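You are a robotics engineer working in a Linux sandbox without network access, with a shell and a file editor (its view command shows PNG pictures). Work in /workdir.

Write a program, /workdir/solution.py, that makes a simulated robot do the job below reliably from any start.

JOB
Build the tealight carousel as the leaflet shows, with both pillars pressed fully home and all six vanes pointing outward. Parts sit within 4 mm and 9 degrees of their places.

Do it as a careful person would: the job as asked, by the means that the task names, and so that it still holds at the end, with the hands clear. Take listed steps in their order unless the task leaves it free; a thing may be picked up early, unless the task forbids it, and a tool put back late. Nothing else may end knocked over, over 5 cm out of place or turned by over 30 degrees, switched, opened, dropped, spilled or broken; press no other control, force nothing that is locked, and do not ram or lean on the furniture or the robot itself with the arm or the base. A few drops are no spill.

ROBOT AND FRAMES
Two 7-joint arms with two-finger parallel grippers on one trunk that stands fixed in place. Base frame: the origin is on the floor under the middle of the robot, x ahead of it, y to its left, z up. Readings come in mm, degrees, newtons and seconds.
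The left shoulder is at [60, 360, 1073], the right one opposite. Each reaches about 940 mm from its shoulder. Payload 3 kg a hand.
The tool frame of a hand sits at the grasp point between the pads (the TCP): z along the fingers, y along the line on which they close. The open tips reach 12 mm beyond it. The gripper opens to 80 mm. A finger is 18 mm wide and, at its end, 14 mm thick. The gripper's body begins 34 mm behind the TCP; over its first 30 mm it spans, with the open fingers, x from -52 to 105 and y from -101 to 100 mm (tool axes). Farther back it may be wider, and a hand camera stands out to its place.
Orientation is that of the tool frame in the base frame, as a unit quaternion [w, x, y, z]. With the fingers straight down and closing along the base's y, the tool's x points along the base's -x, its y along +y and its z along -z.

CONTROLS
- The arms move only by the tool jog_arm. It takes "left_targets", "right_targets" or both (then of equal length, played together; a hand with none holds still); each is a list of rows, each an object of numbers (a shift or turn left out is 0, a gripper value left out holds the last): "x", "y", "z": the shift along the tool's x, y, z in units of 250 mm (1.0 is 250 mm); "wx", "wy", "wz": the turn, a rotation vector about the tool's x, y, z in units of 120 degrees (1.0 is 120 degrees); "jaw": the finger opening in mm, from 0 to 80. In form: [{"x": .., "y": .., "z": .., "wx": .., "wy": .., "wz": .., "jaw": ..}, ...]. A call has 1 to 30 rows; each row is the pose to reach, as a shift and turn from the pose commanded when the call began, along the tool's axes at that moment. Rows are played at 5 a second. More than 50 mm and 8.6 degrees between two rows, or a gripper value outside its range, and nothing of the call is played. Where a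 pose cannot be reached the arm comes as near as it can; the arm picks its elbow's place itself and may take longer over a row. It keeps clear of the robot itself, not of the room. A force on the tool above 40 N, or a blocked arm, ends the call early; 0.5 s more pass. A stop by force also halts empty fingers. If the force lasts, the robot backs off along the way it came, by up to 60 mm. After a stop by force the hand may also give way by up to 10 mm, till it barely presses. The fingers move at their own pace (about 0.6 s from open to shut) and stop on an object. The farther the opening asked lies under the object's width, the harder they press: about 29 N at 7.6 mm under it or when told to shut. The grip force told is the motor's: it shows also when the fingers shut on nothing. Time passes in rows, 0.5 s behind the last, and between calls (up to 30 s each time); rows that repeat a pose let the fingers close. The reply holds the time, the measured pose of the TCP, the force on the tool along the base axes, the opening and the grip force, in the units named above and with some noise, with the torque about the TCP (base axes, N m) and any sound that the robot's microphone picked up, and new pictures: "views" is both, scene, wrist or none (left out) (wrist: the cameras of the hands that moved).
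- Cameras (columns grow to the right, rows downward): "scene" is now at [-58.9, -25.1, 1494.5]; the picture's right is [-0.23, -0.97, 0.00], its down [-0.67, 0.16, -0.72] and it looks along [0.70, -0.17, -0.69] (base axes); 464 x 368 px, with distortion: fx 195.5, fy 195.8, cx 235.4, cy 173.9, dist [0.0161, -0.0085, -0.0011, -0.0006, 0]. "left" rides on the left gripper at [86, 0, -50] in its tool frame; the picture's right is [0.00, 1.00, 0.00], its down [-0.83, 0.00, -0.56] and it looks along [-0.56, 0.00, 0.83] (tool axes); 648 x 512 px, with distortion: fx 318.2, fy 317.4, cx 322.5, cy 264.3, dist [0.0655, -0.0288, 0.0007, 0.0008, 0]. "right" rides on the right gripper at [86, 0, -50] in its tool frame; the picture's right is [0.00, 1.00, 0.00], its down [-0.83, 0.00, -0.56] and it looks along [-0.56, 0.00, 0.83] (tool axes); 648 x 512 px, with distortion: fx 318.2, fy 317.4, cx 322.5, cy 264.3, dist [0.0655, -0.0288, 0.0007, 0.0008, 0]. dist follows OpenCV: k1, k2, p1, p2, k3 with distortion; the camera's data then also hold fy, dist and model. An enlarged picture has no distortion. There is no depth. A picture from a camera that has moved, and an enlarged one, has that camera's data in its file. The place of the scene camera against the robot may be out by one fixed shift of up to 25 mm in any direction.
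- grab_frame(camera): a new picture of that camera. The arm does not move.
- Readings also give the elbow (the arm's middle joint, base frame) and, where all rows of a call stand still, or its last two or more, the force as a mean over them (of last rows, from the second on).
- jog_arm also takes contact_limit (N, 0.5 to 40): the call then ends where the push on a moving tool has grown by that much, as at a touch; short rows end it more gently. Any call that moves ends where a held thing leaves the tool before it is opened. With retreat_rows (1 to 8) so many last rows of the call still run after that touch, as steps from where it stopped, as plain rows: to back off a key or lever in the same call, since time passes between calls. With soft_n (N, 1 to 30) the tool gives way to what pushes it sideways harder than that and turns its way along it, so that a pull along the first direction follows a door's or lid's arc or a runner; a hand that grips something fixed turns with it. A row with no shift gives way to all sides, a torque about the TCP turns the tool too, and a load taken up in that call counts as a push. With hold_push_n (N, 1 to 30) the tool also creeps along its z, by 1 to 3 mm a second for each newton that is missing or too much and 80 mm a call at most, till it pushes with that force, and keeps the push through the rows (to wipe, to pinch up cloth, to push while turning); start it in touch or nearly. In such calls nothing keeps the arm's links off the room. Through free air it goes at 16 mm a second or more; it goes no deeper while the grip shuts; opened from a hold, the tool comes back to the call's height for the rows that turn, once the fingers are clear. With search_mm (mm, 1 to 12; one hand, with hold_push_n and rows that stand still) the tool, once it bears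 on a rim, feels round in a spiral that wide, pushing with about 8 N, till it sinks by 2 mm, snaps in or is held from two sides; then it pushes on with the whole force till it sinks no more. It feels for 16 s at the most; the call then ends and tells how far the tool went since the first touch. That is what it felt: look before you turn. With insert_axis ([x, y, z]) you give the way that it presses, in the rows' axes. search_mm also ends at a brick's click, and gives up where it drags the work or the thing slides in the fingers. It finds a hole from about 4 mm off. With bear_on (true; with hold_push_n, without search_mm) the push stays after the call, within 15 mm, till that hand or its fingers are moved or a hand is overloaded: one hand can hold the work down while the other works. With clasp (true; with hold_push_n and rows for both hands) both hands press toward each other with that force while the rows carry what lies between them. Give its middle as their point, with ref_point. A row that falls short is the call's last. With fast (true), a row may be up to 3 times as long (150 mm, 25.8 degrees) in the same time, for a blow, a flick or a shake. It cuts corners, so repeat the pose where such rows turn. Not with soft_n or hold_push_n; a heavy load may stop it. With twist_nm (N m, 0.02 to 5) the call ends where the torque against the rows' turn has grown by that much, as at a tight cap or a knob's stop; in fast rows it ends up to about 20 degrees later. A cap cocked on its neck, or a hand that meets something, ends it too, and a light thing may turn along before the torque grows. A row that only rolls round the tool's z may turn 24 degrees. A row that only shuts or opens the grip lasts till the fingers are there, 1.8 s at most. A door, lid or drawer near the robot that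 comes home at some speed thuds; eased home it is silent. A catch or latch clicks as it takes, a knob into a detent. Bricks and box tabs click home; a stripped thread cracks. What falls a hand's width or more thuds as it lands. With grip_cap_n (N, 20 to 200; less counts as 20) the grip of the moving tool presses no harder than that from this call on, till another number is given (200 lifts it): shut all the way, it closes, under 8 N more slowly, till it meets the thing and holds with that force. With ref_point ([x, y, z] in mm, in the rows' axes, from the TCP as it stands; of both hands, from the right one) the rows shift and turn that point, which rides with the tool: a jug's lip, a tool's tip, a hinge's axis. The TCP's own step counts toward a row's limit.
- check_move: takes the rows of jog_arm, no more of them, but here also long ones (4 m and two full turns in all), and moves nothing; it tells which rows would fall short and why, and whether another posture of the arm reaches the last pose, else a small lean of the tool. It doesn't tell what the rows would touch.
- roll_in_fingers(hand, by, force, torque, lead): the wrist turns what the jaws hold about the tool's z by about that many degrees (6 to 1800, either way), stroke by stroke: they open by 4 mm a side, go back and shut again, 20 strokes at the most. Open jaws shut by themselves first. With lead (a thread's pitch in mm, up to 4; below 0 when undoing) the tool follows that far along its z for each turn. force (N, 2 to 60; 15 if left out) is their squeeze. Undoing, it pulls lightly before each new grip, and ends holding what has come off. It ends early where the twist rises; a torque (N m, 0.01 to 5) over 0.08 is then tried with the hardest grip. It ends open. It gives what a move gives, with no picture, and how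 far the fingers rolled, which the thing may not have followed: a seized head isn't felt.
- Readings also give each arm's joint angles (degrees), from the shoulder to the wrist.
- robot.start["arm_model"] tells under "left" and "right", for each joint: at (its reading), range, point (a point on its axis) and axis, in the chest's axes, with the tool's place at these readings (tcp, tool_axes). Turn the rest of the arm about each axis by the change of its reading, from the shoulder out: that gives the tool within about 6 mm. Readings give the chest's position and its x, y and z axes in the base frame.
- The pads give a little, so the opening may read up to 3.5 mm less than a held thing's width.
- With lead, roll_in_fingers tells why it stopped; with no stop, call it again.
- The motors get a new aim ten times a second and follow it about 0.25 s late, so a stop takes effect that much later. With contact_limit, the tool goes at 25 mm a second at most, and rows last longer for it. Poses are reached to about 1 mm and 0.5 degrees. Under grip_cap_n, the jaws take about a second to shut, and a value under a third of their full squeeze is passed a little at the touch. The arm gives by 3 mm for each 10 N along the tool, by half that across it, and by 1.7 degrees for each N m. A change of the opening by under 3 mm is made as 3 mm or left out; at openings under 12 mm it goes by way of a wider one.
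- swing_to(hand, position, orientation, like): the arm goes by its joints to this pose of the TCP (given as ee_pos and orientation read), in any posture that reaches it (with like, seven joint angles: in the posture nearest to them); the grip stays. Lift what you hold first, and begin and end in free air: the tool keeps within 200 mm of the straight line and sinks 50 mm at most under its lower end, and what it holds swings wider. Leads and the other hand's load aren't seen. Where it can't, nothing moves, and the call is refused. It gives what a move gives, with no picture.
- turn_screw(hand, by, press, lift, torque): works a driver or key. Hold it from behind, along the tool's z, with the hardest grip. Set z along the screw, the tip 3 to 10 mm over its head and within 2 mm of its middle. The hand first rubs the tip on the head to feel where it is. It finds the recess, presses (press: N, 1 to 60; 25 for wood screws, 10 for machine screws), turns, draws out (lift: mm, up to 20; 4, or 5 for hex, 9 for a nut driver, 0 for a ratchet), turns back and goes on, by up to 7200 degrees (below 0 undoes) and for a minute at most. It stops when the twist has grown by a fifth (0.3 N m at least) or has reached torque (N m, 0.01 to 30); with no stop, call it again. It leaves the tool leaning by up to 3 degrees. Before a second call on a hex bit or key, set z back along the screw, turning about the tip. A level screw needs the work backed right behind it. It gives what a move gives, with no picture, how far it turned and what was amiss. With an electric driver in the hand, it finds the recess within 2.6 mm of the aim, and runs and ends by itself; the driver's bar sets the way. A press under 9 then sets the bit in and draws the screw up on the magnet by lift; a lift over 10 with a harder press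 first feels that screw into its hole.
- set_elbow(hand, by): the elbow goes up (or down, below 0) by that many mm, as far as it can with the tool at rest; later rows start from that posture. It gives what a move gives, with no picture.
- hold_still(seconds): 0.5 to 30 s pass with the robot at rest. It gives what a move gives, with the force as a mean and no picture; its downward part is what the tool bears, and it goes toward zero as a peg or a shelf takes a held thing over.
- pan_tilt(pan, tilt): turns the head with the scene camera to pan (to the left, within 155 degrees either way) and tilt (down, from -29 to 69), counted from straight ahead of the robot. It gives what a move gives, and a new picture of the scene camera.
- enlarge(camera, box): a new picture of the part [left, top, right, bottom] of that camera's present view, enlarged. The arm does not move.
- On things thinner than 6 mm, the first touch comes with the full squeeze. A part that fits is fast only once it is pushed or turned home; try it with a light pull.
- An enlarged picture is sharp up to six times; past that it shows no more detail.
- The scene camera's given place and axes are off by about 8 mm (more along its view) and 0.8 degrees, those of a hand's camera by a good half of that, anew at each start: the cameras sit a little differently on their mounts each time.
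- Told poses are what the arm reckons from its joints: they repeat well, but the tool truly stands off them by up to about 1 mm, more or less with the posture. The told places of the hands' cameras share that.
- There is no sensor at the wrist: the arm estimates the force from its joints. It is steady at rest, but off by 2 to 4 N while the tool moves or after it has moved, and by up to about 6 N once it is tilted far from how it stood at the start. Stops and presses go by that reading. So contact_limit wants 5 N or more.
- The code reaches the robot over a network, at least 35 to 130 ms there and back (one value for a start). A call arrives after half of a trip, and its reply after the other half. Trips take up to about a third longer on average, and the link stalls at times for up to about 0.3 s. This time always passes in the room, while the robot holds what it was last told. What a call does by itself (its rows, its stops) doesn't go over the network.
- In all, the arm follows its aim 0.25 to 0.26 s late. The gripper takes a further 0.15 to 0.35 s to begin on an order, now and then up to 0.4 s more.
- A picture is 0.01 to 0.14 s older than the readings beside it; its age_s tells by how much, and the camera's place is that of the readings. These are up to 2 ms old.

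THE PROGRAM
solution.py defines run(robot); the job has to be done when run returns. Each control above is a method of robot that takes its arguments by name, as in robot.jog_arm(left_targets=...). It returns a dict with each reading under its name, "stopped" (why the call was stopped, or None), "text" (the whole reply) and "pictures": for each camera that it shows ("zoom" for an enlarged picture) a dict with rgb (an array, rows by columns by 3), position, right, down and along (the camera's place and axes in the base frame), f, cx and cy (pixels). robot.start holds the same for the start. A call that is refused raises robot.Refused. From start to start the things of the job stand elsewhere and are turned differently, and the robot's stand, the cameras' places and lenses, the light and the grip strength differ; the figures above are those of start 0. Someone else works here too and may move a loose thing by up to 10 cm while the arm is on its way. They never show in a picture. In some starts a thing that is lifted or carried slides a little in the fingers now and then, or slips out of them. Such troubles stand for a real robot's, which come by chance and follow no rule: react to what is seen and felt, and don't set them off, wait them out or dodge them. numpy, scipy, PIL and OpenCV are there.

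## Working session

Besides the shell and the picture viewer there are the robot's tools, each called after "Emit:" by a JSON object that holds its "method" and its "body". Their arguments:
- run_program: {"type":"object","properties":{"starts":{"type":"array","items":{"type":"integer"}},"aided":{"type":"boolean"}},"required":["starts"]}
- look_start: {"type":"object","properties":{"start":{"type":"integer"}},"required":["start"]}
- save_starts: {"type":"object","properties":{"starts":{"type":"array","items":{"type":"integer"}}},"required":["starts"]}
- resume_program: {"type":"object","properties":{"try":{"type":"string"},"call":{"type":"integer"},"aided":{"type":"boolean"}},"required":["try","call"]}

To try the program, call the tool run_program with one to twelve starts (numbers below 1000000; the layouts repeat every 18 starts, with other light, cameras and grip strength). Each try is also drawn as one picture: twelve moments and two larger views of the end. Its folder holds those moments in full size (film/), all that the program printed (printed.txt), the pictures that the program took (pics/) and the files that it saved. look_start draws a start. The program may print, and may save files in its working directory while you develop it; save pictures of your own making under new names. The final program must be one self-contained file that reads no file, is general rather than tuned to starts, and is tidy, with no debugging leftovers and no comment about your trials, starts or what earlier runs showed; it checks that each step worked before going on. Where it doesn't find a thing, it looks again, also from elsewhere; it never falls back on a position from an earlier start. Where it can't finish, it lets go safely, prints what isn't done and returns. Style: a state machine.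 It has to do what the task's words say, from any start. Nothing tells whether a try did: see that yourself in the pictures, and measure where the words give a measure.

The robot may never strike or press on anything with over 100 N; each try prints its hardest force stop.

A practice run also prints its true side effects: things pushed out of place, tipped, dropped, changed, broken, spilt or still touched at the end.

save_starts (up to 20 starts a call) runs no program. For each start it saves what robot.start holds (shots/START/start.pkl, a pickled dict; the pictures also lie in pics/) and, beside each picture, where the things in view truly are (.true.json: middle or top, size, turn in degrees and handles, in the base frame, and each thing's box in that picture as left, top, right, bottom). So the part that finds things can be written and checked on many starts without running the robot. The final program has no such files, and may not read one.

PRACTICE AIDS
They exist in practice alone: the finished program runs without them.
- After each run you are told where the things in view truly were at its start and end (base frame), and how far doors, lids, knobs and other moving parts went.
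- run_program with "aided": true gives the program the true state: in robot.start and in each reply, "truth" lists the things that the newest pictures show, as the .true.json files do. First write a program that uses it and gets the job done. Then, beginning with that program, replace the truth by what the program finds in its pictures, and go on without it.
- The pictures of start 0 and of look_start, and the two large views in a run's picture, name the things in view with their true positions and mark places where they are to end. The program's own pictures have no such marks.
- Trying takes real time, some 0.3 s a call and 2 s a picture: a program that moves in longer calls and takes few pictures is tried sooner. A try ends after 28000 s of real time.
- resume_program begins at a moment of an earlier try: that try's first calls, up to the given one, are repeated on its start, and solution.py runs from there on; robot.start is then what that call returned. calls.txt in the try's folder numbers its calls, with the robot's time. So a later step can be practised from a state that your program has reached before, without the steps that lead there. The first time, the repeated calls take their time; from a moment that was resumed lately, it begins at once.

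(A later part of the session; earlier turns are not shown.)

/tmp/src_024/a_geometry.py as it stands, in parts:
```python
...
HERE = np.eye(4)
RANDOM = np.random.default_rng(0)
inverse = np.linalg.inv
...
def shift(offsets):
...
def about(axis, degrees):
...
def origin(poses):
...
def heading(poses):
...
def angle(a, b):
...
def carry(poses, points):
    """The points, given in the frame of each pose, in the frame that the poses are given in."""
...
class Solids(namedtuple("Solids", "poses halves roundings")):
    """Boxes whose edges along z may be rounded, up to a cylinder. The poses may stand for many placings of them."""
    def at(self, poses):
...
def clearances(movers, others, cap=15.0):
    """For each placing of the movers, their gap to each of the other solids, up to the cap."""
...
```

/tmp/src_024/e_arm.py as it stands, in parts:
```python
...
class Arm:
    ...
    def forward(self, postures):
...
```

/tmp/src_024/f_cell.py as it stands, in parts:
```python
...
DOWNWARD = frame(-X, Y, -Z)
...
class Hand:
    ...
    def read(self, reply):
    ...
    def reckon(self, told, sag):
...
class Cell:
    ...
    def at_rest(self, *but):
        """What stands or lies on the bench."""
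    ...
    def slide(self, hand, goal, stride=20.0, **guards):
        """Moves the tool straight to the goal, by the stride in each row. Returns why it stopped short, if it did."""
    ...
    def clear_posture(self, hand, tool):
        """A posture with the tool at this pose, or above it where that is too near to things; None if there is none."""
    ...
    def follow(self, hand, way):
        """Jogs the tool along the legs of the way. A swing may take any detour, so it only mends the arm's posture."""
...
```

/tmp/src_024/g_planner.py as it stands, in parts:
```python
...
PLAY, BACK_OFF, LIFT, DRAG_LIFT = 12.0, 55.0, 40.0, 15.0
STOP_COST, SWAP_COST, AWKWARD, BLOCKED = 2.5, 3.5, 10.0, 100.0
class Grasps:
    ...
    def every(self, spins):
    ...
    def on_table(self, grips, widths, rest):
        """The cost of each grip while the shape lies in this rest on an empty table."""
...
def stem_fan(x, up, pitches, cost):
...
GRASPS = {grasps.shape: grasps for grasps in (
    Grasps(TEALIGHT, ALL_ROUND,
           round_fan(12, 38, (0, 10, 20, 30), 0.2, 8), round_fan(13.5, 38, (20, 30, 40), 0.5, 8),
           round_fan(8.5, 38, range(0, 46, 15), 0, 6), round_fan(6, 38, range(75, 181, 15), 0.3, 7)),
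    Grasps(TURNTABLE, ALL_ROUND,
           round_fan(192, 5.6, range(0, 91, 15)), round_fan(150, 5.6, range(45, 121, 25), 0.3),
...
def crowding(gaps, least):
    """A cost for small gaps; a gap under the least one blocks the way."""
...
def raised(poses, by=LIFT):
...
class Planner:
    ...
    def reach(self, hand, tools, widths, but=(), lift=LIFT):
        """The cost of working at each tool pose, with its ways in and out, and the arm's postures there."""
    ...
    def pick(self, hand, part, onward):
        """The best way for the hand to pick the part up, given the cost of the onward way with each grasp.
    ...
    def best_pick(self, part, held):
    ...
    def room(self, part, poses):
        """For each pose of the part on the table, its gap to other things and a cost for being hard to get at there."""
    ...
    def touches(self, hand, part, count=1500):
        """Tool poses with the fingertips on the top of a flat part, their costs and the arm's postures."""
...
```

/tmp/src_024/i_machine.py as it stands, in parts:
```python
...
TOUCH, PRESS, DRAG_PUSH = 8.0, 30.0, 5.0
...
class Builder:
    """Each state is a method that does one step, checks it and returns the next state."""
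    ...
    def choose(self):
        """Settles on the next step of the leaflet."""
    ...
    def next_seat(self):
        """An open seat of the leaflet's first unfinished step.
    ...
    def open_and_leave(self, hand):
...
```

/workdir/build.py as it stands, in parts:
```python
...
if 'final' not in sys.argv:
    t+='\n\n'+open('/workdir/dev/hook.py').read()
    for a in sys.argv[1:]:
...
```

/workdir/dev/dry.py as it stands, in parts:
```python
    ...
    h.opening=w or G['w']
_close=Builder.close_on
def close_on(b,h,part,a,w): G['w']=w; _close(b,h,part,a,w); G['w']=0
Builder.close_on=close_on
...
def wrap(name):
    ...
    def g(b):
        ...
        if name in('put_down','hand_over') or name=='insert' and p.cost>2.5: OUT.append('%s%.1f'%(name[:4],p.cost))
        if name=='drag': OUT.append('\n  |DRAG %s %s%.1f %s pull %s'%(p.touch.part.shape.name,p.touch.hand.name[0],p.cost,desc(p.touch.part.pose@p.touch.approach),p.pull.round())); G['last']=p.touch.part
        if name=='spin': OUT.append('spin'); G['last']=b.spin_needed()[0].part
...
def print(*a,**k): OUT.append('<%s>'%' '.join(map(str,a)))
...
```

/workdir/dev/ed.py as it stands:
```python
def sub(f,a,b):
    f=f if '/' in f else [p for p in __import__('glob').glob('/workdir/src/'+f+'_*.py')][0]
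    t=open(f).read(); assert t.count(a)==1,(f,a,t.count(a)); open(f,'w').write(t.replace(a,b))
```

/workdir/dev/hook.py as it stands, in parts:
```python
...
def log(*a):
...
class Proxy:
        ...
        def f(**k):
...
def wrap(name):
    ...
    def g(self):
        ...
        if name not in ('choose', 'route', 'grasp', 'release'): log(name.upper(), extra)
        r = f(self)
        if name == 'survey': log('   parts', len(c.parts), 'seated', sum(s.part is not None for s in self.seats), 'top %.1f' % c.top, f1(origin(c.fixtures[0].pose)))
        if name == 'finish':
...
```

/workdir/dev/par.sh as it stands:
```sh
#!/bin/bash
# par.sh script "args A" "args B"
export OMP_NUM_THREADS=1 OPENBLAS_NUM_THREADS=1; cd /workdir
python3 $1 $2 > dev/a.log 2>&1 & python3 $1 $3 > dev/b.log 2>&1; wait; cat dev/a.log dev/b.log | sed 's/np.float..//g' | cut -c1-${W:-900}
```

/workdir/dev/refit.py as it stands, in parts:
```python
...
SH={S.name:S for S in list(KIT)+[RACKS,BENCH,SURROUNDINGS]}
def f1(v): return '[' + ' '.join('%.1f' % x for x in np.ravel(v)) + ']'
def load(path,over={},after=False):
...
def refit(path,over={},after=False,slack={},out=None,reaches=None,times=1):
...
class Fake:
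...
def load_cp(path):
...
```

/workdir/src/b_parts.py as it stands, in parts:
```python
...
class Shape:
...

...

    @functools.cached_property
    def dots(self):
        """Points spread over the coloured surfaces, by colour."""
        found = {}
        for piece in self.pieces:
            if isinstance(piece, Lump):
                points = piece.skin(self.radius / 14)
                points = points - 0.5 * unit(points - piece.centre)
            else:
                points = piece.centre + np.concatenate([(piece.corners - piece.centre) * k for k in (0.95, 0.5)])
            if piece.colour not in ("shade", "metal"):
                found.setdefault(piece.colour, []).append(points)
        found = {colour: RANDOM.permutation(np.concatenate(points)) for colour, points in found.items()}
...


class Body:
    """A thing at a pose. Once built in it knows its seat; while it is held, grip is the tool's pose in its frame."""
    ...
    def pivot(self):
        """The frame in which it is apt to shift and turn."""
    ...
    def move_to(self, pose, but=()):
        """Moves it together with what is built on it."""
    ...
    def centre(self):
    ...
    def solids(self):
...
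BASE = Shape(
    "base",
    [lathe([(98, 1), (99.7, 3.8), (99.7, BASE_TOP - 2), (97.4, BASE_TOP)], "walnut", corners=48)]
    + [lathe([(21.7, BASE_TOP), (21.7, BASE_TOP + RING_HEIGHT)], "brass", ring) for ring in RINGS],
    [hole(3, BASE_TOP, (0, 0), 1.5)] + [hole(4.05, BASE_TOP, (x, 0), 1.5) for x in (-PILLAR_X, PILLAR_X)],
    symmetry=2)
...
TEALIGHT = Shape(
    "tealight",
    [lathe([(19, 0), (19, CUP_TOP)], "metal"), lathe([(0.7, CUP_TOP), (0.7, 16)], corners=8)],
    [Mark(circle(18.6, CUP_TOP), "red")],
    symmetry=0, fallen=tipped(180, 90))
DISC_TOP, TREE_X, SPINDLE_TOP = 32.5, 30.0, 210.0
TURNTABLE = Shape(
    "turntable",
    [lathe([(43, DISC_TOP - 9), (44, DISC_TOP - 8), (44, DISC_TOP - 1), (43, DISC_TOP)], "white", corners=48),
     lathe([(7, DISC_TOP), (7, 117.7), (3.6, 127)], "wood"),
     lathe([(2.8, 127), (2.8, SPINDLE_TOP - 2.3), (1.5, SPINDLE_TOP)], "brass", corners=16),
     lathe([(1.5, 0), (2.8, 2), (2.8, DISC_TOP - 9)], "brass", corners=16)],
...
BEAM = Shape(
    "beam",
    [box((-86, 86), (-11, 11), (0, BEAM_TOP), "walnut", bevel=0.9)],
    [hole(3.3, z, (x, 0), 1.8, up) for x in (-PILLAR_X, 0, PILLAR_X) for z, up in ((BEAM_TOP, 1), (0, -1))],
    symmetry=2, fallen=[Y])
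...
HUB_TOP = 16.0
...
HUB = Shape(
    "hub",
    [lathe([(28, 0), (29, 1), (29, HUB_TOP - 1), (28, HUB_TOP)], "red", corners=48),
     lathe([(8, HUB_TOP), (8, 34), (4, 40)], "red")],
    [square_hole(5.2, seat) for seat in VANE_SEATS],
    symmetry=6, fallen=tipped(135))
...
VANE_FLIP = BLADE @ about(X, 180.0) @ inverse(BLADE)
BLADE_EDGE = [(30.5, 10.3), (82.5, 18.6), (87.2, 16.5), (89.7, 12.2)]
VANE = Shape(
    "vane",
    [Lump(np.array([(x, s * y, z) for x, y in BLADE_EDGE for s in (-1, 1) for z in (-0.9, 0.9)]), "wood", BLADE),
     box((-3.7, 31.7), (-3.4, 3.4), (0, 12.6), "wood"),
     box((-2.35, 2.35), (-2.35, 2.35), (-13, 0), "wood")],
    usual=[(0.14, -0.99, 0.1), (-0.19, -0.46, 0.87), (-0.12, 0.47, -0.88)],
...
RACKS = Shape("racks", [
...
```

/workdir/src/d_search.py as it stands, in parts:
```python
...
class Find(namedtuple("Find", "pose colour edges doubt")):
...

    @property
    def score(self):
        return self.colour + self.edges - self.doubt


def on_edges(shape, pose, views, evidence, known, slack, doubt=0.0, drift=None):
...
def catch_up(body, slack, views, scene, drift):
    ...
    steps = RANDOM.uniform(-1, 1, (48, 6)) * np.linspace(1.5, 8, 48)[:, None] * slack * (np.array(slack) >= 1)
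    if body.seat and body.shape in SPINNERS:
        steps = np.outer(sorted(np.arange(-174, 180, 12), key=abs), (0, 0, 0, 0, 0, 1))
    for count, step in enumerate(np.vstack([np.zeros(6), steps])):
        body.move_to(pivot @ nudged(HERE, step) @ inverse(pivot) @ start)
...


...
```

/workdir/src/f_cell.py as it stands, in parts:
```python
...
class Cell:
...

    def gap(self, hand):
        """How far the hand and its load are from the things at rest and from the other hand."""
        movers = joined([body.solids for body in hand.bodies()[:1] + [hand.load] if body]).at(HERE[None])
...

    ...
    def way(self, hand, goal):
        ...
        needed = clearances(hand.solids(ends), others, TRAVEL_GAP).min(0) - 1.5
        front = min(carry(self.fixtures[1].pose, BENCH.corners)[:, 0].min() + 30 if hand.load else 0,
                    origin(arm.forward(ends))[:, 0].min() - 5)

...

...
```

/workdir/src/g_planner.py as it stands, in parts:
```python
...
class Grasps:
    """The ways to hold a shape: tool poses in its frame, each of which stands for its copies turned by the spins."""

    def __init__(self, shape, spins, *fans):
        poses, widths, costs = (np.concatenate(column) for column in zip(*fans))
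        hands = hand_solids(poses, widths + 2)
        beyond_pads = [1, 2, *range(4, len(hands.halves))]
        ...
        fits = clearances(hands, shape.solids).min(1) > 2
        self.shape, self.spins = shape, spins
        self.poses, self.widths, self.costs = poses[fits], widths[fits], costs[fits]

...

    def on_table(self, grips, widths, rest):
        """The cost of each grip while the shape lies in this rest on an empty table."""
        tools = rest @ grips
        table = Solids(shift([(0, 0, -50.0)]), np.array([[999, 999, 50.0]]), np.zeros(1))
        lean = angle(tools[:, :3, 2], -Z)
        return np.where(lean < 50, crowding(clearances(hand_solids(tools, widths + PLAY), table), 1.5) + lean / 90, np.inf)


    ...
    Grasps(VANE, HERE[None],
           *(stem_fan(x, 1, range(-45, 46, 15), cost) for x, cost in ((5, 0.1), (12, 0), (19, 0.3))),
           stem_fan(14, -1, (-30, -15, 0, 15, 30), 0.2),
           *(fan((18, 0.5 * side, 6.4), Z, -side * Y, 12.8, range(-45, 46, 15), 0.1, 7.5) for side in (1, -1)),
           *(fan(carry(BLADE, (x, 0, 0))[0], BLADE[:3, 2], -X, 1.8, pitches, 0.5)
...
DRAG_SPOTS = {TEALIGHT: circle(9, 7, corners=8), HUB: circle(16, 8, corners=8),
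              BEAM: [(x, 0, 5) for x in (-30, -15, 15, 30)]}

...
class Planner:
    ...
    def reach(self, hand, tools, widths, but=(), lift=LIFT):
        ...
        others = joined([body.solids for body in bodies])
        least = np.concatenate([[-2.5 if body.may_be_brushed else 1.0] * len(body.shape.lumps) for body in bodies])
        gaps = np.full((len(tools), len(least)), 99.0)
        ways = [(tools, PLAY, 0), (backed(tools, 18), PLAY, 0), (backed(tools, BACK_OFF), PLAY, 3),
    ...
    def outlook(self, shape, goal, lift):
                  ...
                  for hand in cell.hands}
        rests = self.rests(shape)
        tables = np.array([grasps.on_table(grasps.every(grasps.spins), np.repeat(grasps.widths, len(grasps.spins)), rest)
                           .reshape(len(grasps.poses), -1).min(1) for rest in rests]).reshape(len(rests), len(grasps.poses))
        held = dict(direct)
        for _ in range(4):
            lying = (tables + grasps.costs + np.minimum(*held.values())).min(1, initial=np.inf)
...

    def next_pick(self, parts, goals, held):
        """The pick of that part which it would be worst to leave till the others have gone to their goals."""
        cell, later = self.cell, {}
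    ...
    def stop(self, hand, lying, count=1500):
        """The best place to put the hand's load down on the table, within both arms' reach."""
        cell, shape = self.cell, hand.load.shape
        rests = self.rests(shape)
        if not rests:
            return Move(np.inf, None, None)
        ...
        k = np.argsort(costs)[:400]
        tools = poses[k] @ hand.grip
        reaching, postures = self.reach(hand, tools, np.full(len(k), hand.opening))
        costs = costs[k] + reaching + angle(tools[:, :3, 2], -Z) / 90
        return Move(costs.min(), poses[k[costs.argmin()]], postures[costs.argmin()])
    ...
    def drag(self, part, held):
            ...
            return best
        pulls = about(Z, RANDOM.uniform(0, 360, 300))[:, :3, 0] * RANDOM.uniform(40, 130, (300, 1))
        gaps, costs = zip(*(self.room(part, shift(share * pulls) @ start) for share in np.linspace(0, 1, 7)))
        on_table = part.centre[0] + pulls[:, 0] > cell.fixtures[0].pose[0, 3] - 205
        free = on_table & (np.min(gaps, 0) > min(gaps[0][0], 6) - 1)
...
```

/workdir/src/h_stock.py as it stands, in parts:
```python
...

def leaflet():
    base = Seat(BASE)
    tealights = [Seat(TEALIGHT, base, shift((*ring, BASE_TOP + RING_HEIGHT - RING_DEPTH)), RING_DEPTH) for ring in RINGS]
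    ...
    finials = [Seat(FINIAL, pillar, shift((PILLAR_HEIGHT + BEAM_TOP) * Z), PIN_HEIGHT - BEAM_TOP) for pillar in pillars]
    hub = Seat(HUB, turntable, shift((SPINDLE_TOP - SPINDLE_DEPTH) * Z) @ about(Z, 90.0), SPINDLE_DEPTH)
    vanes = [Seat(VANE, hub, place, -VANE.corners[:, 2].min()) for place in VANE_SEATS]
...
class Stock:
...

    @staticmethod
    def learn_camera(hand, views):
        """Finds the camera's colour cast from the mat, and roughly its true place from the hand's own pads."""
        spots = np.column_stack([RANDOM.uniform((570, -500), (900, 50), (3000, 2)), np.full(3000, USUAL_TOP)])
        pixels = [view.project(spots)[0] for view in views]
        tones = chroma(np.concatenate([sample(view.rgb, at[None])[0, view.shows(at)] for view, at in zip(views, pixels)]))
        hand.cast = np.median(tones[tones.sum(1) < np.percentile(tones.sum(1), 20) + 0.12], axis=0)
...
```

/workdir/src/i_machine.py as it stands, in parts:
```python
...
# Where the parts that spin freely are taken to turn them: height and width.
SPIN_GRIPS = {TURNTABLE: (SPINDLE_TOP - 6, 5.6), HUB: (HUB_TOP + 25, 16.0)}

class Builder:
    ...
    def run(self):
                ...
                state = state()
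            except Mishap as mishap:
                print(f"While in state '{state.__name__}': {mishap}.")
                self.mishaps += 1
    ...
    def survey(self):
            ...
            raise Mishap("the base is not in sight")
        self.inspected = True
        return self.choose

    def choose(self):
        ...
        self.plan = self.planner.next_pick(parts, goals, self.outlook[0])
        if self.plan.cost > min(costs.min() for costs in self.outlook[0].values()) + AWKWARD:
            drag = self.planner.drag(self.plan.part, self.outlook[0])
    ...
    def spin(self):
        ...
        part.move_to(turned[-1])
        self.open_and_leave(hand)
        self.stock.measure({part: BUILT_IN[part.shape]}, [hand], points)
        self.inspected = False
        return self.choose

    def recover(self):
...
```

```bash
cd /workdir && for s in $(seq 0 17); do cp dev/new$s.pkl dev/lay$s.pkl; done; cat > /tmp/e.py <<'E'
exec(open('/workdir/dev/ed.py').read())
# stem grasps
sub('b','BLADE_EDGE = [(30.5, 10.3),','BLADE_EDGE = [(29, 10.1),')
sub('g','''           *(stem_fan(x, 1, range(-45, 46, 15), cost) for x, cost in ((5, 0.1), (12, 0), (19, 0.3))),
           stem_fan(14, -1, (-30, -15, 0, 15, 30), 0.2),
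''','''           stem_fan(4, 1, range(-45, 46, 15), 0.15), stem_fan(9, 1, range(-45, 46, 15), 0.05),
           stem_fan(13.5, 1, range(-30, 31, 15), 0), stem_fan(13, -1, range(-30, 31, 15), 0.2),
''')
# brushing and covers
sub('b','''    @property
    def may_be_brushed(self):
        return self.seat is None and self.shape in (TEALIGHT, BEAM, HUB, VANE)

''','')
sub('f','''    def gap(self, hand):
''','''    def may_be_brushed(self, body):
        """Whether it is a loose, flat part that lies well on the table."""
        return (body.seat is None and body.shape in (TEALIGHT, BEAM, HUB, VANE)
                and carry(body.pose, body.shape.corners)[:, 0].min() > self.fixtures[0].pose[0, 3] + FRONT + 10)

    def lying_on(self, part):
        lifted = part.shape.solids.at(shift(np.outer((4, 8, 12), Z)) @ part.pose)
        return [body for body in self.at_rest(part, *self.fixtures)
                if not body.seat and body.centre[2] > part.centre[2] - 3 and clearances(lifted, body.solids).min() < -1.5]

    def gap(self, hand):
''')
sub('f','front = min(carry(self.fixtures[1].pose, BENCH.corners)[:, 0].min() + 30 if hand.load else 0,','front = min(self.fixtures[0].pose[0, 3] + FRONT + 30 if hand.load else 0,')
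sub('g','''        least = np.concatenate([[-2.5 if body.may_be_brushed else 1.0] * len(body.shape.lumps) for body in bodies])
''','''        least = np.repeat([-2.5 if self.cell.may_be_brushed(body) else 1.0 for body in bodies],
                          [len(body.shape.lumps) for body in bodies])
''')
sub('g','''        rests = self.rests(shape)
        tables = np.array([grasps.on_table(grasps.every(grasps.spins), np.repeat(grasps.widths, len(grasps.spins)), rest)
                           .reshape(len(grasps.poses), -1).min(1) for rest in rests]).reshape(len(rests), len(grasps.poses))
        held = dict(direct)
''','''        held, tables = dict(direct), grasps.tables
''')
sub('g','''    def on_table(self, grips, widths, rest):
        """The cost of each grip while the shape lies in this rest on an empty table."""
        tools = rest @ grips
        table = Solids(shift([(0, 0, -50.0)]), np.array([[999, 999, 50.0]]), np.zeros(1))
        lean = angle(tools[:, :3, 2], -Z)
        return np.where(lean < 50, crowding(clearances(hand_solids(tools, widths + PLAY), table), 1.5) + lean / 90, np.inf)
''','''    @functools.cached_property
    def tables(self):
        """For each rest and grasp, the cost of holding the shape while it lies so on an empty table."""
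        table = Solids(shift([(0, 0, -50.0)]), np.array([[999, 999, 50.0]]), np.zeros(1))
        costs = np.zeros((len(self.rests), len(self.poses)))
        for row, rest in zip(costs, self.rests):
            tools = rest @ self.every(self.spins)
            gaps = clearances(hand_solids(tools, np.repeat(self.widths, len(self.spins)) + PLAY), table)
            lean = angle(tools[:, :3, 2], -Z)
            row[:] = np.where(lean < 50, crowding(gaps, 1.5) + lean / 90, np.inf).reshape(len(row), -1).min(1)
        return costs
''')
sub('g','''    """The ways to hold a shape: tool poses in its frame, each of which stands for its copies turned by the spins."""
''','''    """The ways to hold a shape: tool poses in its frame, each of which stands for its copies turned by the spins.

    The rests are the poses in which the shape can be put down without rolling off or toppling.
    """
''')
sub('g','''        self.shape, self.spins = shape, spins
''','''        self.shape, self.spins, self.rests = shape, spins, [] if shape is TURNTABLE else shape.usual
''')
sub('g','''    @staticmethod
    def rests(shape):
        """The poses in which the shape can be put down without rolling off or toppling."""
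        return [] if shape is TURNTABLE else shape.usual

''','')
sub('g','''        cell, shape = self.cell, hand.load.shape
        rests = self.rests(shape)
''','''        cell, rests = self.cell, GRASPS[hand.load.shape].rests
''')
sub('g','''    def next_pick(self, parts, goals, held):
''','''    def clearing(self, part):
        """The best way to pick the part up just to put it down elsewhere."""
        return self.best_pick(part, dict.fromkeys(self.cell.hands, GRASPS[part.shape].tables.min(0, initial=np.inf)))

    def next_pick(self, parts, goals, held):
''')
sub('i','''        if self.plan.cost > min(costs.min()''','''        for pick in map(self.planner.clearing, cell.lying_on(self.plan.part)):
            if pick.cost < BLOCKED:
                self.plan = pick
                return self.approach
        if self.plan.cost > min(costs.min()''')
sub('g','''              BEAM: [(x, 0, 5) for x in (-30, -15, 15, 30)]}''','''              BEAM: [(x, 0, 5) for x in (-30, -15, 15, 30)], VANE: [(x, 0, 6.25) for x in (42, 50, 60, 70)]}''')
# recover
sub('i','''                self.open_and_leave(hand)
            for _ in range(4):
                if cell.gap(hand) < PLAY / 2:
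                    cell.slide(hand, raised(hand.tool, 20.0), 5.0, contact_limit=2 * TOUCH)
''','''                self.open_and_leave(hand)
        for hand in cell.hands * 4:
            if cell.gap(hand) < PLAY / 2:
                cell.slide(hand, raised(hand.tool, 20.0), 5.0, contact_limit=2 * TOUCH)
''')
# catch_up
sub('d','''    if body.seat and body.shape in SPINNERS:
        steps = np.outer(sorted(np.arange(-174, 180, 12), key=abs), (0, 0, 0, 0, 0, 1))
''','''    if body.grip is not None:
        steps = np.vstack([np.outer(np.arange(6, 31, 6), (-pivot[2, 0], 0, -pivot[2, 2], 0, 0, 0)), steps])
    if body.seat and body.shape in SPINNERS:
        most = 180 if body.markers else 180 / body.shape.symmetry
        steps = np.outer(sorted(np.arange(6 - most, most, 12), key=abs), (0, 0, 0, 0, 0, 1))
''')
# hub
sub('i','HUB: (HUB_TOP + 25, 16.0)','HUB: (HUB_TOP + 27.5, 16.0)')
sub('h','''def leaflet():
''','''class HubSeat(Seat):
    """The hub rides on the spindle's tip, but how it is turned counts against the base."""

    def pose(self, height=0.0):
        pose = super().pose(height)
        return pose @ about(Z, heading(inverse(pose) @ self.parent.parent.part.pose))


def leaflet():
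''')
sub('h','hub = Seat(HUB, turntable, shift((SPINDLE_TOP - SPINDLE_DEPTH) * Z) @ about(Z, 90.0), SPINDLE_DEPTH)','hub = HubSeat(HUB, turntable, shift((SPINDLE_TOP - SPINDLE_DEPTH) * Z), SPINDLE_DEPTH)')
# survey again
sub('i','''        self.inspected = True
        return self.choose
''','''        self.inspected = True
        return self.survey if any(map(self.stock.is_missing, KIT)) and self.stock.surveys % 3 else self.choose
''')
E
python3 /tmp/e.py; grep -n "def heading" -A3 src/a_geometry.py; grep -n "on_table\|self.rests\|may_be_brushed" src/*.py dev/dry.py; cat > dev/t54.py <<'E'
exec(open('/workdir/dev/refit.py').read())
import time
b=load_cp(sys.argv[1]); c=b.cell
for h,q in zip(c.hands,[(610,440),(610,-440)]):
    h.posture=c.clear_posture(h,shift((540,q[1],1060))@DOWNWARD); h.reckon(h.arm.forward(h.posture),HERE)
for i in range(2):
    t=time.time()
    try: st=b.choose()
    except Mishap as m: print(m); continue
    p=b.plan; print(st.__name__,'%.1f'%p.cost,'%.0fs'%(time.time()-t), (p.touch.hand.name,f1(p.pull),f1(origin(p.touch.part.pose@p.touch.approach)),angle((p.touch.part.pose@p.touch.approach)[:3,2],-Z)) if st.__name__=='drag' else '')
E
ls runs/024_start14/cp* | tail -5; python3 dev/t54.py runs/024_start14/cp901.pkl
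```

```text
80:def heading(poses):
81-    return np.degrees(np.arctan2(poses[..., 1, 0], poses[..., 0, 0]))
82-
83-
src/f_cell.py:135:    def may_be_brushed(self, body):
src/g_planner.py:21:        self.shape, self.spins, self.rests = shape, spins, [] if shape is TURNTABLE else shape.usual
src/g_planner.py:47:        costs = np.zeros((len(self.rests), len(self.poses)))
src/g_planner.py:48:        for row, rest in zip(costs, self.rests):
src/g_planner.py:169:        least = np.repeat([-2.5 if self.cell.may_be_brushed(body) else 1.0 for body in bodies],
src/g_planner.py:345:        on_table = part.centre[0] + pulls[:, 0] > cell.fixtures[0].pose[0, 3] - 205
src/g_planner.py:346:        free = on_table & (np.min(gaps, 0) > min(gaps[0][0], 6) - 1)
runs/024_start14/cp795.pkl
runs/024_start14/cp824.pkl
runs/024_start14/cp859.pkl
runs/024_start14/cp901.pkl
runs/024_start14/cp936.pkl
there is no way to get at a vane
there is no way to get at a vane
```

```bash
cd /workdir && cat > dev/t55.py <<'E'
exec(open('/workdir/dev/refit.py').read())
import time
b=load_cp(sys.argv[1]); c=b.cell; P=b.planner
part=[p for p in c.parts if not p.seat][0]; base=b.seats[0].part; hub=b.seats[-1].parent.part
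print(f1(part.centre),f1(origin(part.pose)),np.round(part.pose[:3,:3].T,2).tolist(),'base',f1(origin(base.pose)),heading(base.pose),'rack',f1(origin(c.fixtures[0].pose)))
seat=b.next_seat(); print('gap',heading(seat.pose()))
held={h:np.zeros(len(GRASPS[VANE].poses)) for h in c.hands}
for k in range(6):
    t=P.touches(c.right,part); tl=P.touches(c.left,part)
    print(k,'gap at %.0f'%heading(seat.pose()),'pick %.1f'%P.best_pick(part,held).cost,'touch %.1f %.1f'%(t[1].min(initial=999),tl[1].min(initial=999)),flush=True)
    hub.move_to(hub.pose@about(Z,60.))
E
python3 dev/t55.py runs/024_start14/cp901.pkl
```

```text
[868.2 -102.5 750.6] [842.8 -136.7 756.7] [[0.58, 0.81, -0.11], [0.76, -0.48, 0.44], [0.3, -0.34, -0.89]] base [802.8 -245.6 739.8] -91.18459491589373 rack [794.5 -25.2 739.6]
gap -150.96182755376256
0 gap at -151 pick 122.8 touch 3.6 999.0
1 gap at -91 pick 120.4 touch 4.1 999.0
2 gap at -31 pick 119.9 touch 107.0 999.0
3 gap at 29 pick 122.3 touch 106.1 999.0
4 gap at 89 pick 119.8 touch 3.7 999.0
5 gap at 149 pick 112.7 touch 3.7 999.0
```

```bash
cd /workdir && cat > dev/t56.py <<'E'
exec(open('/workdir/dev/refit.py').read())
import time
b=load_cp(sys.argv[1]); c=b.cell; self=P=b.planner; cell=c
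part=[p for p in c.parts if not p.seat][0]; start=part.pose
held={h:np.zeros(len(GRASPS[VANE].poses)) for h in c.hands}
pulls = about(Z, RANDOM.uniform(0, 360, 1500))[:, :3, 0] * RANDOM.uniform(40, 240, (1500, 1))
gaps, costs = zip(*(self.room(part, shift(share * pulls) @ start) for share in np.linspace(0, 1, 9)))
on_table = part.centre[0] + pulls[:, 0] > cell.fixtures[0].pose[0, 3] - 205
free = on_table & (np.min(gaps, 0) > min(gaps[0][0], 6) - 1); print(gaps[0][0],free.sum())
pulls = pulls[free][np.argsort(costs[-1][free] + RANDOM.exponential(2.0, free.sum()))][:20]
hand=c.right; tools, reaching, postures = self.touches(hand, part); k = np.argsort(reaching)[:min(100, (reaching < BLOCKED).sum())]
for pull in pulls:
    way = [shift(share * pull) @ tools[k] for share in np.linspace(0, 1, 9)]
    cs=self.follow(hand, postures[k], way, 0, part)
    part.pose=shift(pull)@start; print(f1(pull),'%.1f'%cs.min(),'%.1f'%P.best_pick(part,held).cost,flush=True); part.pose=start
E
python3 dev/t56.py runs/024_start14/cp901.pkl
```

```text
9.56628211300331 0
```

```bash
cd /workdir && sed -i 's/min(gaps\[0\]\[0\], 6) - 1)/min(gaps[0][0], 2) - 1)/' dev/t56.py && python3 dev/t56.py runs/024_start14/cp901.pkl
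```

```text
9.56628211300331 22Traceback (most recent call last):
  File "/workdir/dev/t56.py", line 15, in <module>
    part.pose=shift(pull)@start; print(f1(pull),'%.1f'%cs.min(),'%.1f'%P.best_pick(part,held).cost,flush=True); part.pose=start
                                                       ~~~~~~^^
    return umr_minimum(a, axis, None, out, keepdims, initial, where)
ValueError: zero-size array to reduction operation minimum which has no identity
```

```bash
cd /workdir && cat > /tmp/e.py <<'E'
exec(open('/workdir/dev/ed.py').read())
sub('g','''        pulls = about(Z, RANDOM.uniform(0, 360, 300))[:, :3, 0] * RANDOM.uniform(40, 130, (300, 1))
        gaps, costs = zip(*(self.room(part, shift(share * pulls) @ start) for share in np.linspace(0, 1, 7)))
''','''        pulls = about(Z, RANDOM.uniform(0, 360, 900))[:, :3, 0] * (40 + 180 * RANDOM.uniform(0, 1, (900, 1)) ** 2)
        gaps, costs = zip(*(self.room(part, shift(share * pulls) @ start) for share in np.linspace(0, 1, 9)))
''')
sub('g','''        free = on_table & (np.min(gaps, 0) > min(gaps[0][0], 6) - 1)
''','''        free = on_table & (np.min(gaps, 0) > min(gaps[0][0], 6) - 1)
        free = free if free.any() else on_table & (np.min(gaps, 0) > min(gaps[0][0], 1) - 1)
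''')
sub('i','''            except Mishap as mishap:
                print(f"While in state''','''            except Exception as mishap:
                print(f"While in state''')
sub('i','''            except Mishap as mishap:
                print(f"While clearing''','''            except Exception as mishap:
                print(f"While clearing''')
sub('/workdir/dev/hook.py','''        r = f(self)
''','''        try: r = f(self)
        except Mishap: raise
        except Exception:
            import traceback; log('EXC', traceback.format_exc()); raise
''')
sub('/workdir/dev/dry.py','''        r=f(b)
''','''        try: r=f(b)
        except Mishap: raise
        except Exception:
            import traceback; traceback.print_exc(); raise
''')
E
python3 /tmp/e.py; W=900 dev/par.sh dev/dry.py "4 16 0" "15 8 5"
```

```text
4 49s legs200 
  |tr:L9.0(882,59,793|40°)pt0 w14 r-12 t0 put_6.7 |tr:R1.4 spin |va:R2.0 put_6.5 !put_down:palm-bench-0.4 
  |va:R4.7(878,-425,779|11°)pt3 w6 r-8 t0 [choose 20s] 
  |DRAG vane r14.3 (615,-559,765|24°) pull [-23.  35.   0.] 
  |va:R9.3(572,-523,754|0°)pt83 w12 r5 t3 hand9.1 hand5.1 !insert:pad-hub-0.1 
  |va:R9.2(763,-498,754|2°)pt82 w12 r-7 t-1 hand9.5 hand5.0 <The carousel is built.>
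16 129s legs232 
  |tr:L4.9(811,73,780|10°)pt0 w21 r0 t0 put_6.1 |tr:R1.4 spin |hu:R0.2 [choose 35s] 
  |DRAG vane r18.6 (923,-538,766|37°) pull [-82.  14.   0.] [choose 37s] 
  |va:R10.8(837,-478,754|10°)pt80 w12 r-7 t5 hand9.6 hand5.3 !insert:pad-hub-0.1 [choose 23s] 
  |DRAG vane r15.1 (775,-569,766|8°) pull [-102.   57.    0.] 
  |va:R9.4(660,-241,754|0°)pt83 w12 r6 t-2 hand9.2 hand5.0 
  |va:R9.3(725,-515,753|2°)pt82 w12 r-7 t1 hand9.3 hand5.1 
  |va:R9.3(558,-348,755|2°)pt82 w12 r5 t0 hand9.1 hand5.0 
  |va:R10.2(609,-517,754|3°)pt82 w12 r-6 t0 hand10.1 hand5.9 <The carousel is built.>
0 90s legs229 |te:L3.3(746,40,759|0°)pt0 w38 r0 t0 put_5.5 
  |tr:L5.6(850,56,780|29°)pt0 w21 r-10 t0 put_6.3 |tr:R1.5 spin |hu:R0.2 [choose 26s] 
  |DRAG vane r16.0 (885,-540,761|17°) pull [-83.  -1.   0.] [choose 23s] 
  |va:R11.9(700,-557,756|6°)pt83 w12 r11 t19 hand9.0 hand5.0 !insert:pad-hub-0.1 |va:R2.0 hand8.8 hand5.0 
  |va:R10.4(807,-516,754|1°)pt78 w12 r-9 t-13 hand9.6 hand5.2 
  |va:R9.1(632,-224,755|2°)pt82 w12 r6 t1 hand9.1 hand4.9 <The carousel is built.>
15 44s legs244 |te:R3.6(863,-28,759|46°)pt1 w38 r-1 t0 
  |tu:L5.6(877,116,934|26°)pt0 w5 r0 t0 hand6.0 inse4.2 spin |tr:R2.6(738,138,781|18°)pt0 w21 r-7 t0 spin 
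  |va:R11.1(879,-375,779|10°)pt4 w6 r6 t0 hand9.0 hand5.2 !insert:pad-hub-0.1 
  |va:R9.4(594,-502,755|0°)pt83 w12 r-6 t-1 hand9.4 hand5.0 
  |va:R9.5(784,-449,754|0°)pt83 w12 r5 t4 hand9.3 hand5.3 !insert:pad-hub-0.1 
  |va:R9.5(560,-284,755|0°)pt82 w12 r7 t1 hand9.3 hand5.2 
  |va:R9.1(669,-417,755|1°)pt82 w12 r-7 t-1 hand9.5 hand5.0 
  |va:L7.7(570,-128,759|14°)pt82 w1 r-20 t0 hand4.9 <The carousel is built.>
8 26s legs197 |tr:R3.3(783,48,794|12°)pt0 w14 r-1 t0 spin 
  |va:L4.3(587,-231,765|9°)pt30 w6 r18 t0 !grasp:pad-beam-0.2 put_6.1 
  |va:R11.5(878,-425,779|9°)pt3 w6 r7 t0 hand9.1 hand5.3 !insert:pad-hub-0.1 
  |va:R9.4(747,-543,755|6°)pt83 w12 r4 t0 hand9.3 hand5.2 !insert:pad-hub-0.1 <The carousel is built.>
5 63s legs240 
  |te:L6.4(855,134,759|13°)pt1 w38 r8 t0 put_5.9 
  |te:L4.7(768,145,758|1°)pt1 w38 r0 t0 put_6.6 |tr:R1.4 spin |va:R1.9 put_6.4 |hu:R0.4 [choose 10s] 
  |va:R15.5(895,-467,754|20°)pt82 w12 r5 t-39 SQ [choose 16s] 
  |va:R11.8(895,-466,754|20°)pt82 w12 r-1 t-17 hand9.2 hand5.1 !insert:pad-hub-0.1 
  |va:R10.0(635,-512,754|1°)pt83 w12 r-6 t-5 hand9.5 hand5.2 
  |va:R9.5(654,-308,755|5°)pt82 w12 r-4 t-2 hand9.6 hand5.3 !insert:pad-hub-0.1 <The carousel is built.>
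```

```bash
cd /workdir && cat > dev/t57.py <<'E'
exec(open('/workdir/dev/refit.py').read())
for s in range(18):
    lay=pickle.load(open(f'dev/lay{s}.pkl','rb')); parts=[Body(SH[n],p) for n,p in lay[1:]]
    for p in parts:
        if p.shape is BASE: continue
        L=p.shape.solids.at(shift(np.outer((0,4,8,12,20,30,40),Z))@p.pose)
        for q in parts:
            if q is not p and q.shape is not BASE:
                g=clearances(L,q.solids).min(1)
                if g[1:].min()<1.0: print(s,p.shape.name,f1(p.centre),'under',q.shape.name,f1(q.centre),'tilt %.0f'%angle(q.pose[:3,2],Z),f1(g))
E
python3 dev/t57.py
```

```text
2 beam [616.1 -236.5 745.2] under vane [580.4 -343.9 750.2] tilt 83 [0.5 -1.6 -3.8 -5.9 -10.2 -2.4 7.6]
4 beam [604.3 -256.4 744.4] under vane [573.1 -210.3 744.8] tilt 31 [0.8 -3.1 -6.2 -2.2 5.8 15.0 15.0]
5 beam [593.3 -136.1 744.0] under vane [618.0 -202.2 749.5] tilt 29 [0.0 -4.0 -5.9 -1.9 6.1 15.0 15.0]
8 vane [598.6 -195.6 745.6] under beam [573.0 -238.8 744.6] tilt 1 [-4.2 -1.3 1.6 4.5 11.6 15.0 15.0]
8 beam [573.0 -238.8 744.6] under vane [598.6 -195.6 745.6] tilt 30 [-4.2 -7.0 -5.5 -1.5 -1.5 5.9 14.7]
9 beam [586.9 -206.1 745.1] under vane [561.9 -321.6 750.4] tilt 82 [3.4 1.2 -1.1 -3.3 -7.8 -2.5 7.5]
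12 beam [589.7 -196.1 745.1] under vane [571.8 -281.0 750.5] tilt 83 [4.7 2.6 0.4 -1.7 -5.9 -2.7 7.3]
13 beam [604.6 -239.0 744.3] under vane [629.4 -325.4 749.0] tilt 83 [6.0 3.7 1.4 -0.9 -4.2 -0.4 9.4]
15 beam [603.7 -165.6 744.5] under vane [577.5 -265.9 749.5] tilt 83 [0.6 -1.3 -3.1 -5.0 -8.7 -2.2 7.8]
```

```bash
cd /workdir && cat > /tmp/e.py <<'E'
exec(open('/workdir/dev/ed.py').read())
sub('f','shift(np.outer((4, 8, 12), Z))','shift(np.outer((4, 10, 16, 24), Z))')
E
python3 /tmp/e.py; cat > dev/t58.py <<'E'
exec(open('/workdir/dev/refit.py').read())
for s in (2,4,5,8,9,12,13,15):
    b=Builder(Fake(pickle.load(open(f'shots/{s}/start.pkl','rb')))); c=b.cell
    lay=pickle.load(open(f'dev/lay{s}.pkl','rb')); c.parts=[Body(SH[n],p) for n,p in lay[1:]]; a=origin(lay[0][1])
    c.fixtures=[Body(S,shift(a)) for S in (RACKS,BENCH,SURROUNDINGS)]; c.top=a[2]
    beam=[p for p in c.parts if p.shape is BEAM][0]
    for q in c.lying_on(beam):
        p=b.planner.clearing(q); print(s,f1(q.centre),np.round(q.pose[:3,:3].T,2).tolist(),'%.1f'%p.cost,p.hand and p.hand.name,p.width)
print(GRASPS[VANE].tables.round(1))
E
python3 dev/t58.py
```

```text
2 [580.4 -343.9 750.2] [[0.46, 0.88, 0.13], [-0.05, 0.17, -0.98], [-0.89, 0.44, 0.12]] inf None None
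4 [573.1 -210.3 744.8] [[0.82, 0.56, 0.06], [-0.46, 0.73, -0.51], [-0.34, 0.39, 0.86]] 2.0 right 6.5
5 [618.0 -202.2 749.5] [[-1.0, 0.01, -0.07], [0.02, -0.87, -0.48], [-0.07, -0.48, 0.87]] 1.7 right 6.5
8 [598.6 -195.6 745.6] [[0.18, 0.97, -0.18], [-0.88, 0.07, -0.47], [-0.44, 0.24, 0.86]] 4.3 right 6.5
9 [561.9 -321.6 750.4] [[0.28, 0.95, 0.13], [-0.09, 0.16, -0.98], [-0.96, 0.26, 0.13]] inf None None
12 [571.8 -281.0 750.5] [[0.27, 0.95, 0.13], [-0.09, 0.16, -0.98], [-0.96, 0.26, 0.13]] inf None None
13 [629.4 -325.4 749.0] [[-0.98, -0.16, 0.12], [-0.1, -0.15, -0.98], [0.18, -0.98, 0.13]] inf None None
15 [577.5 -265.9 749.5] [[0.51, 0.85, 0.13], [-0.04, 0.18, -0.98], [-0.86, 0.49, 0.13]] inf None None
[[  inf   inf   inf   inf   inf   inf   inf   inf   inf   inf   inf   inf   inf   inf   inf   inf   inf   inf   inf   inf   inf   inf   inf   inf   inf   inf   inf   inf   inf   inf   inf   inf
    inf   inf   inf   inf   inf   inf   inf   inf   inf   inf   inf   inf   inf   inf   inf   inf   inf   inf 140.1 108.3 106.1 106.1 103.6 103.6 103.4 103.4 105.9 129.3 129.3 126.3 126.3 138.5
  138.5 153.9 153.9   inf   inf   inf   inf   inf   inf   inf   inf   inf   inf   inf   inf   inf   inf   inf   inf   inf   inf 133.8 133.8 130.7 130.7 142.9 142.9   inf   inf   inf   inf   inf
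    inf]
 [118.3 118.3 101.9 101.9   0.6   0.6   0.7   0.7 112.1 112.1 130.5 140.3   inf 120.2 120.2 103.7 103.8   0.8   0.8 101.6 101.6 114.  114.  132.4 142.2 105.5 105.5 102.  102.  103.4 103.4 115.7
  115.7   inf   inf   inf   inf   inf   inf   inf   inf   inf   inf   inf   inf   inf   inf   inf   inf   inf   inf   inf   inf   inf   inf   inf   inf   inf   inf   inf   inf   inf   inf   inf
    inf   inf   inf   inf   inf   inf   inf   inf   inf   inf   inf   inf   inf   inf   inf   inf   inf   inf   inf   inf   inf   inf   inf   inf   inf   inf   inf   inf   inf   inf   inf   inf
    inf]
 [  inf   inf   inf   inf   inf   inf   inf   inf   inf   inf   inf   inf   inf   inf   inf   inf   inf   inf   inf   inf   inf   inf   inf   inf   inf   inf   inf   inf   inf   inf   inf   inf
    inf 124.4 124.4 114.8 114.8 114.7 114.7 123.9 123.9   inf   inf   inf   inf   inf   inf   inf   inf   inf   inf   inf   inf   inf   inf   inf   inf   inf   inf   inf   inf   inf   inf   inf
    inf   inf   inf   inf   inf   inf   inf   inf   inf   inf   inf   inf   inf   inf   inf   inf   inf   inf   inf   inf   inf   inf   inf   inf   inf   inf   inf   inf   inf   inf   inf   inf
    inf]]
```

```bash
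cd /workdir && cat > /tmp/e.py <<'E'
exec(open('/workdir/dev/ed.py').read())
sub('g','''        return self.best_pick(part, dict.fromkeys(self.cell.hands, GRASPS[part.shape].tables.min(0, initial=np.inf)))
''','''        return self.best_pick(part, dict.fromkeys(self.cell.hands, GRASPS[part.shape].tables.min(0, initial=3.0)))
''')
sub('g','''        tools = poses[k] @ hand.grip
        reaching, postures = self.reach(hand, tools, np.full(len(k), hand.opening))
''','''        tools = raised(poses[k], 3.0) @ hand.grip
        reaching, postures = self.reach(hand, tools, np.full(len(k), hand.opening))
''')
sub('/workdir/dev/dry.py','''if name=='drag': OUT.append(''','''if name=='drag': OUT.append('(vs %.1f)'%G['vs']); OUT.append(''')
sub('/workdir/dev/dry.py','''_close=Builder.close_on
''','''_np=Planner.next_pick
def np_(*a): p=_np(*a); G['vs']=p.cost; return p
Planner.next_pick=np_
_close=Builder.close_on
''')
E
python3 /tmp/e.py; W=400 dev/par.sh dev/dry.py "2 9 12 16" "15 13 0 4"
```

```text
2 32s legs185 
  |tr:L5.2(837,38,780|25°)pt0 w21 r-5 t0 put_6.4 |tr:R1.7 spin |va:R3.8(564,-363,755|1°)pt83 w12 r5 t2 put_5.7 !put_down:pad-bench-0.0 
  |va:R4.1(878,-425,779|11°)pt3 w6 r-7 t0 
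  |va:L7.7(614,-99,758|14°)pt84 w1 r-18 t-1 hand5.3 !insert:pad-hub-0.1 <The carousel is built.>
9 32s legs194 |tr:R1.5 spin |va:R3.9(550,-344,755|2°)pt82 w12 r5 t0 put_5.6 !put_down:pad-bench-0.3 |fi:R0.7 (vs 108.3) 
  |DRAG hub l7.9 (876,49,771|31°) pull [-114.  -39.    0.] 
  |va:R9.8(809,-562,757|17°)pt83 w12 r8 t10 hand8.9 hand4.7 |va:R3.3(878,-425,779|11°)pt3 w6 r-8 t0 
  |va:L7.2(585,37,759|16°)pt84 w1 r-17 t-2 hand4.9 <The carousel is built.>
12 33s legs181 |tu:L2.5(936,181,910|42°)pt29 w5 r0 t0 inse4.6 spin |tr:L3.2(777,71,779|33°)pt0 w21 r-1 t0 put_6.5 |tr:R1.4 spin |va:R3.9(560,-302,756|7°)pt82 w12 r6 t0 put_5.6 !put_down:pad-bench-0.3 
  |va:R5.5(878,-371,780|17°)pt3 w6 r-8 t0 
  |va:R9.3(785,-477,756|2°)pt83 w12 r5 t2 hand9.4 hand5.3 !insert:pad-hub-0.1 
  |va:L7.9(573,15,758|12°)pt84 w1 r-20 t0 hand5.3 !insert:pad-hub-0.1 <The carousel is built.>
16 151s legs236 
  |tr:L4.9(811,73,780|10°)pt0 w21 r0 t0 put_6.1 |tr:R1.4 spin |hu:R0.2 [choose 38s] (vs 21.8) 
  |DRAG vane r18.9 (923,-537,766|38°) pull [-61.  -4.   0.] [choose 47s] 
  |va:R11.6(856,-492,754|17°)pt80 w12 r-3 t-19 hand9.2 hand5.0 [choose 26s] (vs 16.1) 
  |DRAG vane r15.1 (787,-570,765|11°) pull [-113.   36.    0.] 
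  |va:R9.5(660,-240,754|1°)pt83 w12 r6 t0 hand9.3 hand5.1 
  |va:R9.4(714,-535,754|2°)pt82 w12 r-7 t-3 hand9.3 hand5.0 
  |va:R9.3(609,-516,754|0°)pt82 w12 r6 t1 hand9.1 hand5.0 
  |va:L9.3(561,-292,756|49°)pt82 w1 r14 t27 hand5.3 <The carousel is built.>
15 49s legs243 |te:R3.6(863,-28,759|46°)pt1 w38 r-1 t0 
  |tu:L5.6(877,116,934|26°)pt0 w5 r0 t0 hand6.0 inse4.2 spin |tr:R2.6(738,138,781|18°)pt0 w21 r-7 t0 spin |va:R3.9(560,-284,755|1°)pt82 w12 r5 t0 put_5.6 !put_down:pad-bench0.1 
  |va:R11.1(879,-376,779|12°)pt4 w6 r7 t0 hand9.1 hand5.2 !insert:pad-hub-0.1 
  |va:R9.6(594,-503,754|2°)pt83 w12 r-5 t-4 hand9.6 hand5.3 !insert:pad-hub-0.1 
  |va:R9.2(784,-449,754|3°)pt83 w12 r6 t0 hand9.0 hand4.9 
  |va:R9.3(694,-59,755|1°)pt84 w12 r5 t1 hand9.4 hand5.1 
  |va:R9.1(669,-417,755|1°)pt82 w12 r-7 t0 hand9.3 hand5.0 
  |va:L7.8(570,-128,759|14°)pt82 w1 r-20 t-1 hand4.9 <The carousel is built.>
13 38s legs195 |te:L3.6(792,78,760|22°)pt1 w38 r-3 t0 put_6.1 |tr:R2.7(849,-64,781|28°)pt0 w21 r-6 t0 spin |va:R3.9(655,-325,754|5°)pt82 w12 r-6 t-3 put_5.9 !put_down:pad-bench-0.4 
  |va:R11.9(904,-547,754|33°)pt84 w12 r-10 t4 hand9.0 hand5.0 
  |va:R9.1(661,-278,755|1°)pt84 w12 r-5 t-2 hand9.4 hand5.2 !insert:pad-hub-0.1 <The carousel is built.>
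0 94s legs226 |te:L3.3(747,40,759|0°)pt0 w38 r0 t0 put_5.4 
  |tr:L5.5(850,55,779|31°)pt0 w21 r-10 t0 put_6.4 |tr:R1.5 spin |hu:R0.2 [choose 29s] (vs 17.8) 
  |DRAG vane r15.8 (885,-538,761|20°) pull [-56.  -6.   0.] [choose 24s] 
  |va:R11.6(698,-556,756|16°)pt83 w12 r12 t11 hand9.0 hand5.1 !insert:pad-hub-0.1 |va:R2.1 hand8.8 hand5.0 
  |va:R10.2(833,-522,754|2°)pt78 w12 r-9 t1 hand9.5 hand5.2 
  |va:R9.1(632,-223,755|0°)pt82 w12 r6 t-1 hand9.1 hand5.0 <The carousel is built.>
4 57s legs197 
  |tr:L8.2(882,59,793|40°)pt0 w14 r4 t0 put_7.0 |tr:R1.4 spin |va:R2.1 put_5.9 !put_down:palm-bench0.2 
  |va:R4.8(878,-425,779|12°)pt3 w6 r-8 t0 [choose 25s] (vs 14.8) 
  |DRAG vane r14.5 (613,-559,764|13°) pull [60. 28.  0.] 
  |va:R9.2(656,-531,754|1°)pt83 w12 r6 t0 hand9.2 hand5.1 !insert:pad-hub-0.1 
  |va:R9.2(763,-498,754|4°)pt82 w12 r-7 t0 hand9.4 hand5.0 <The carousel is built.>
```

```bash
cd /workdir && rm -rf runs/020_* runs/021_* runs/022_* && python3 build.py most=8
```

```text
2575 lines
```

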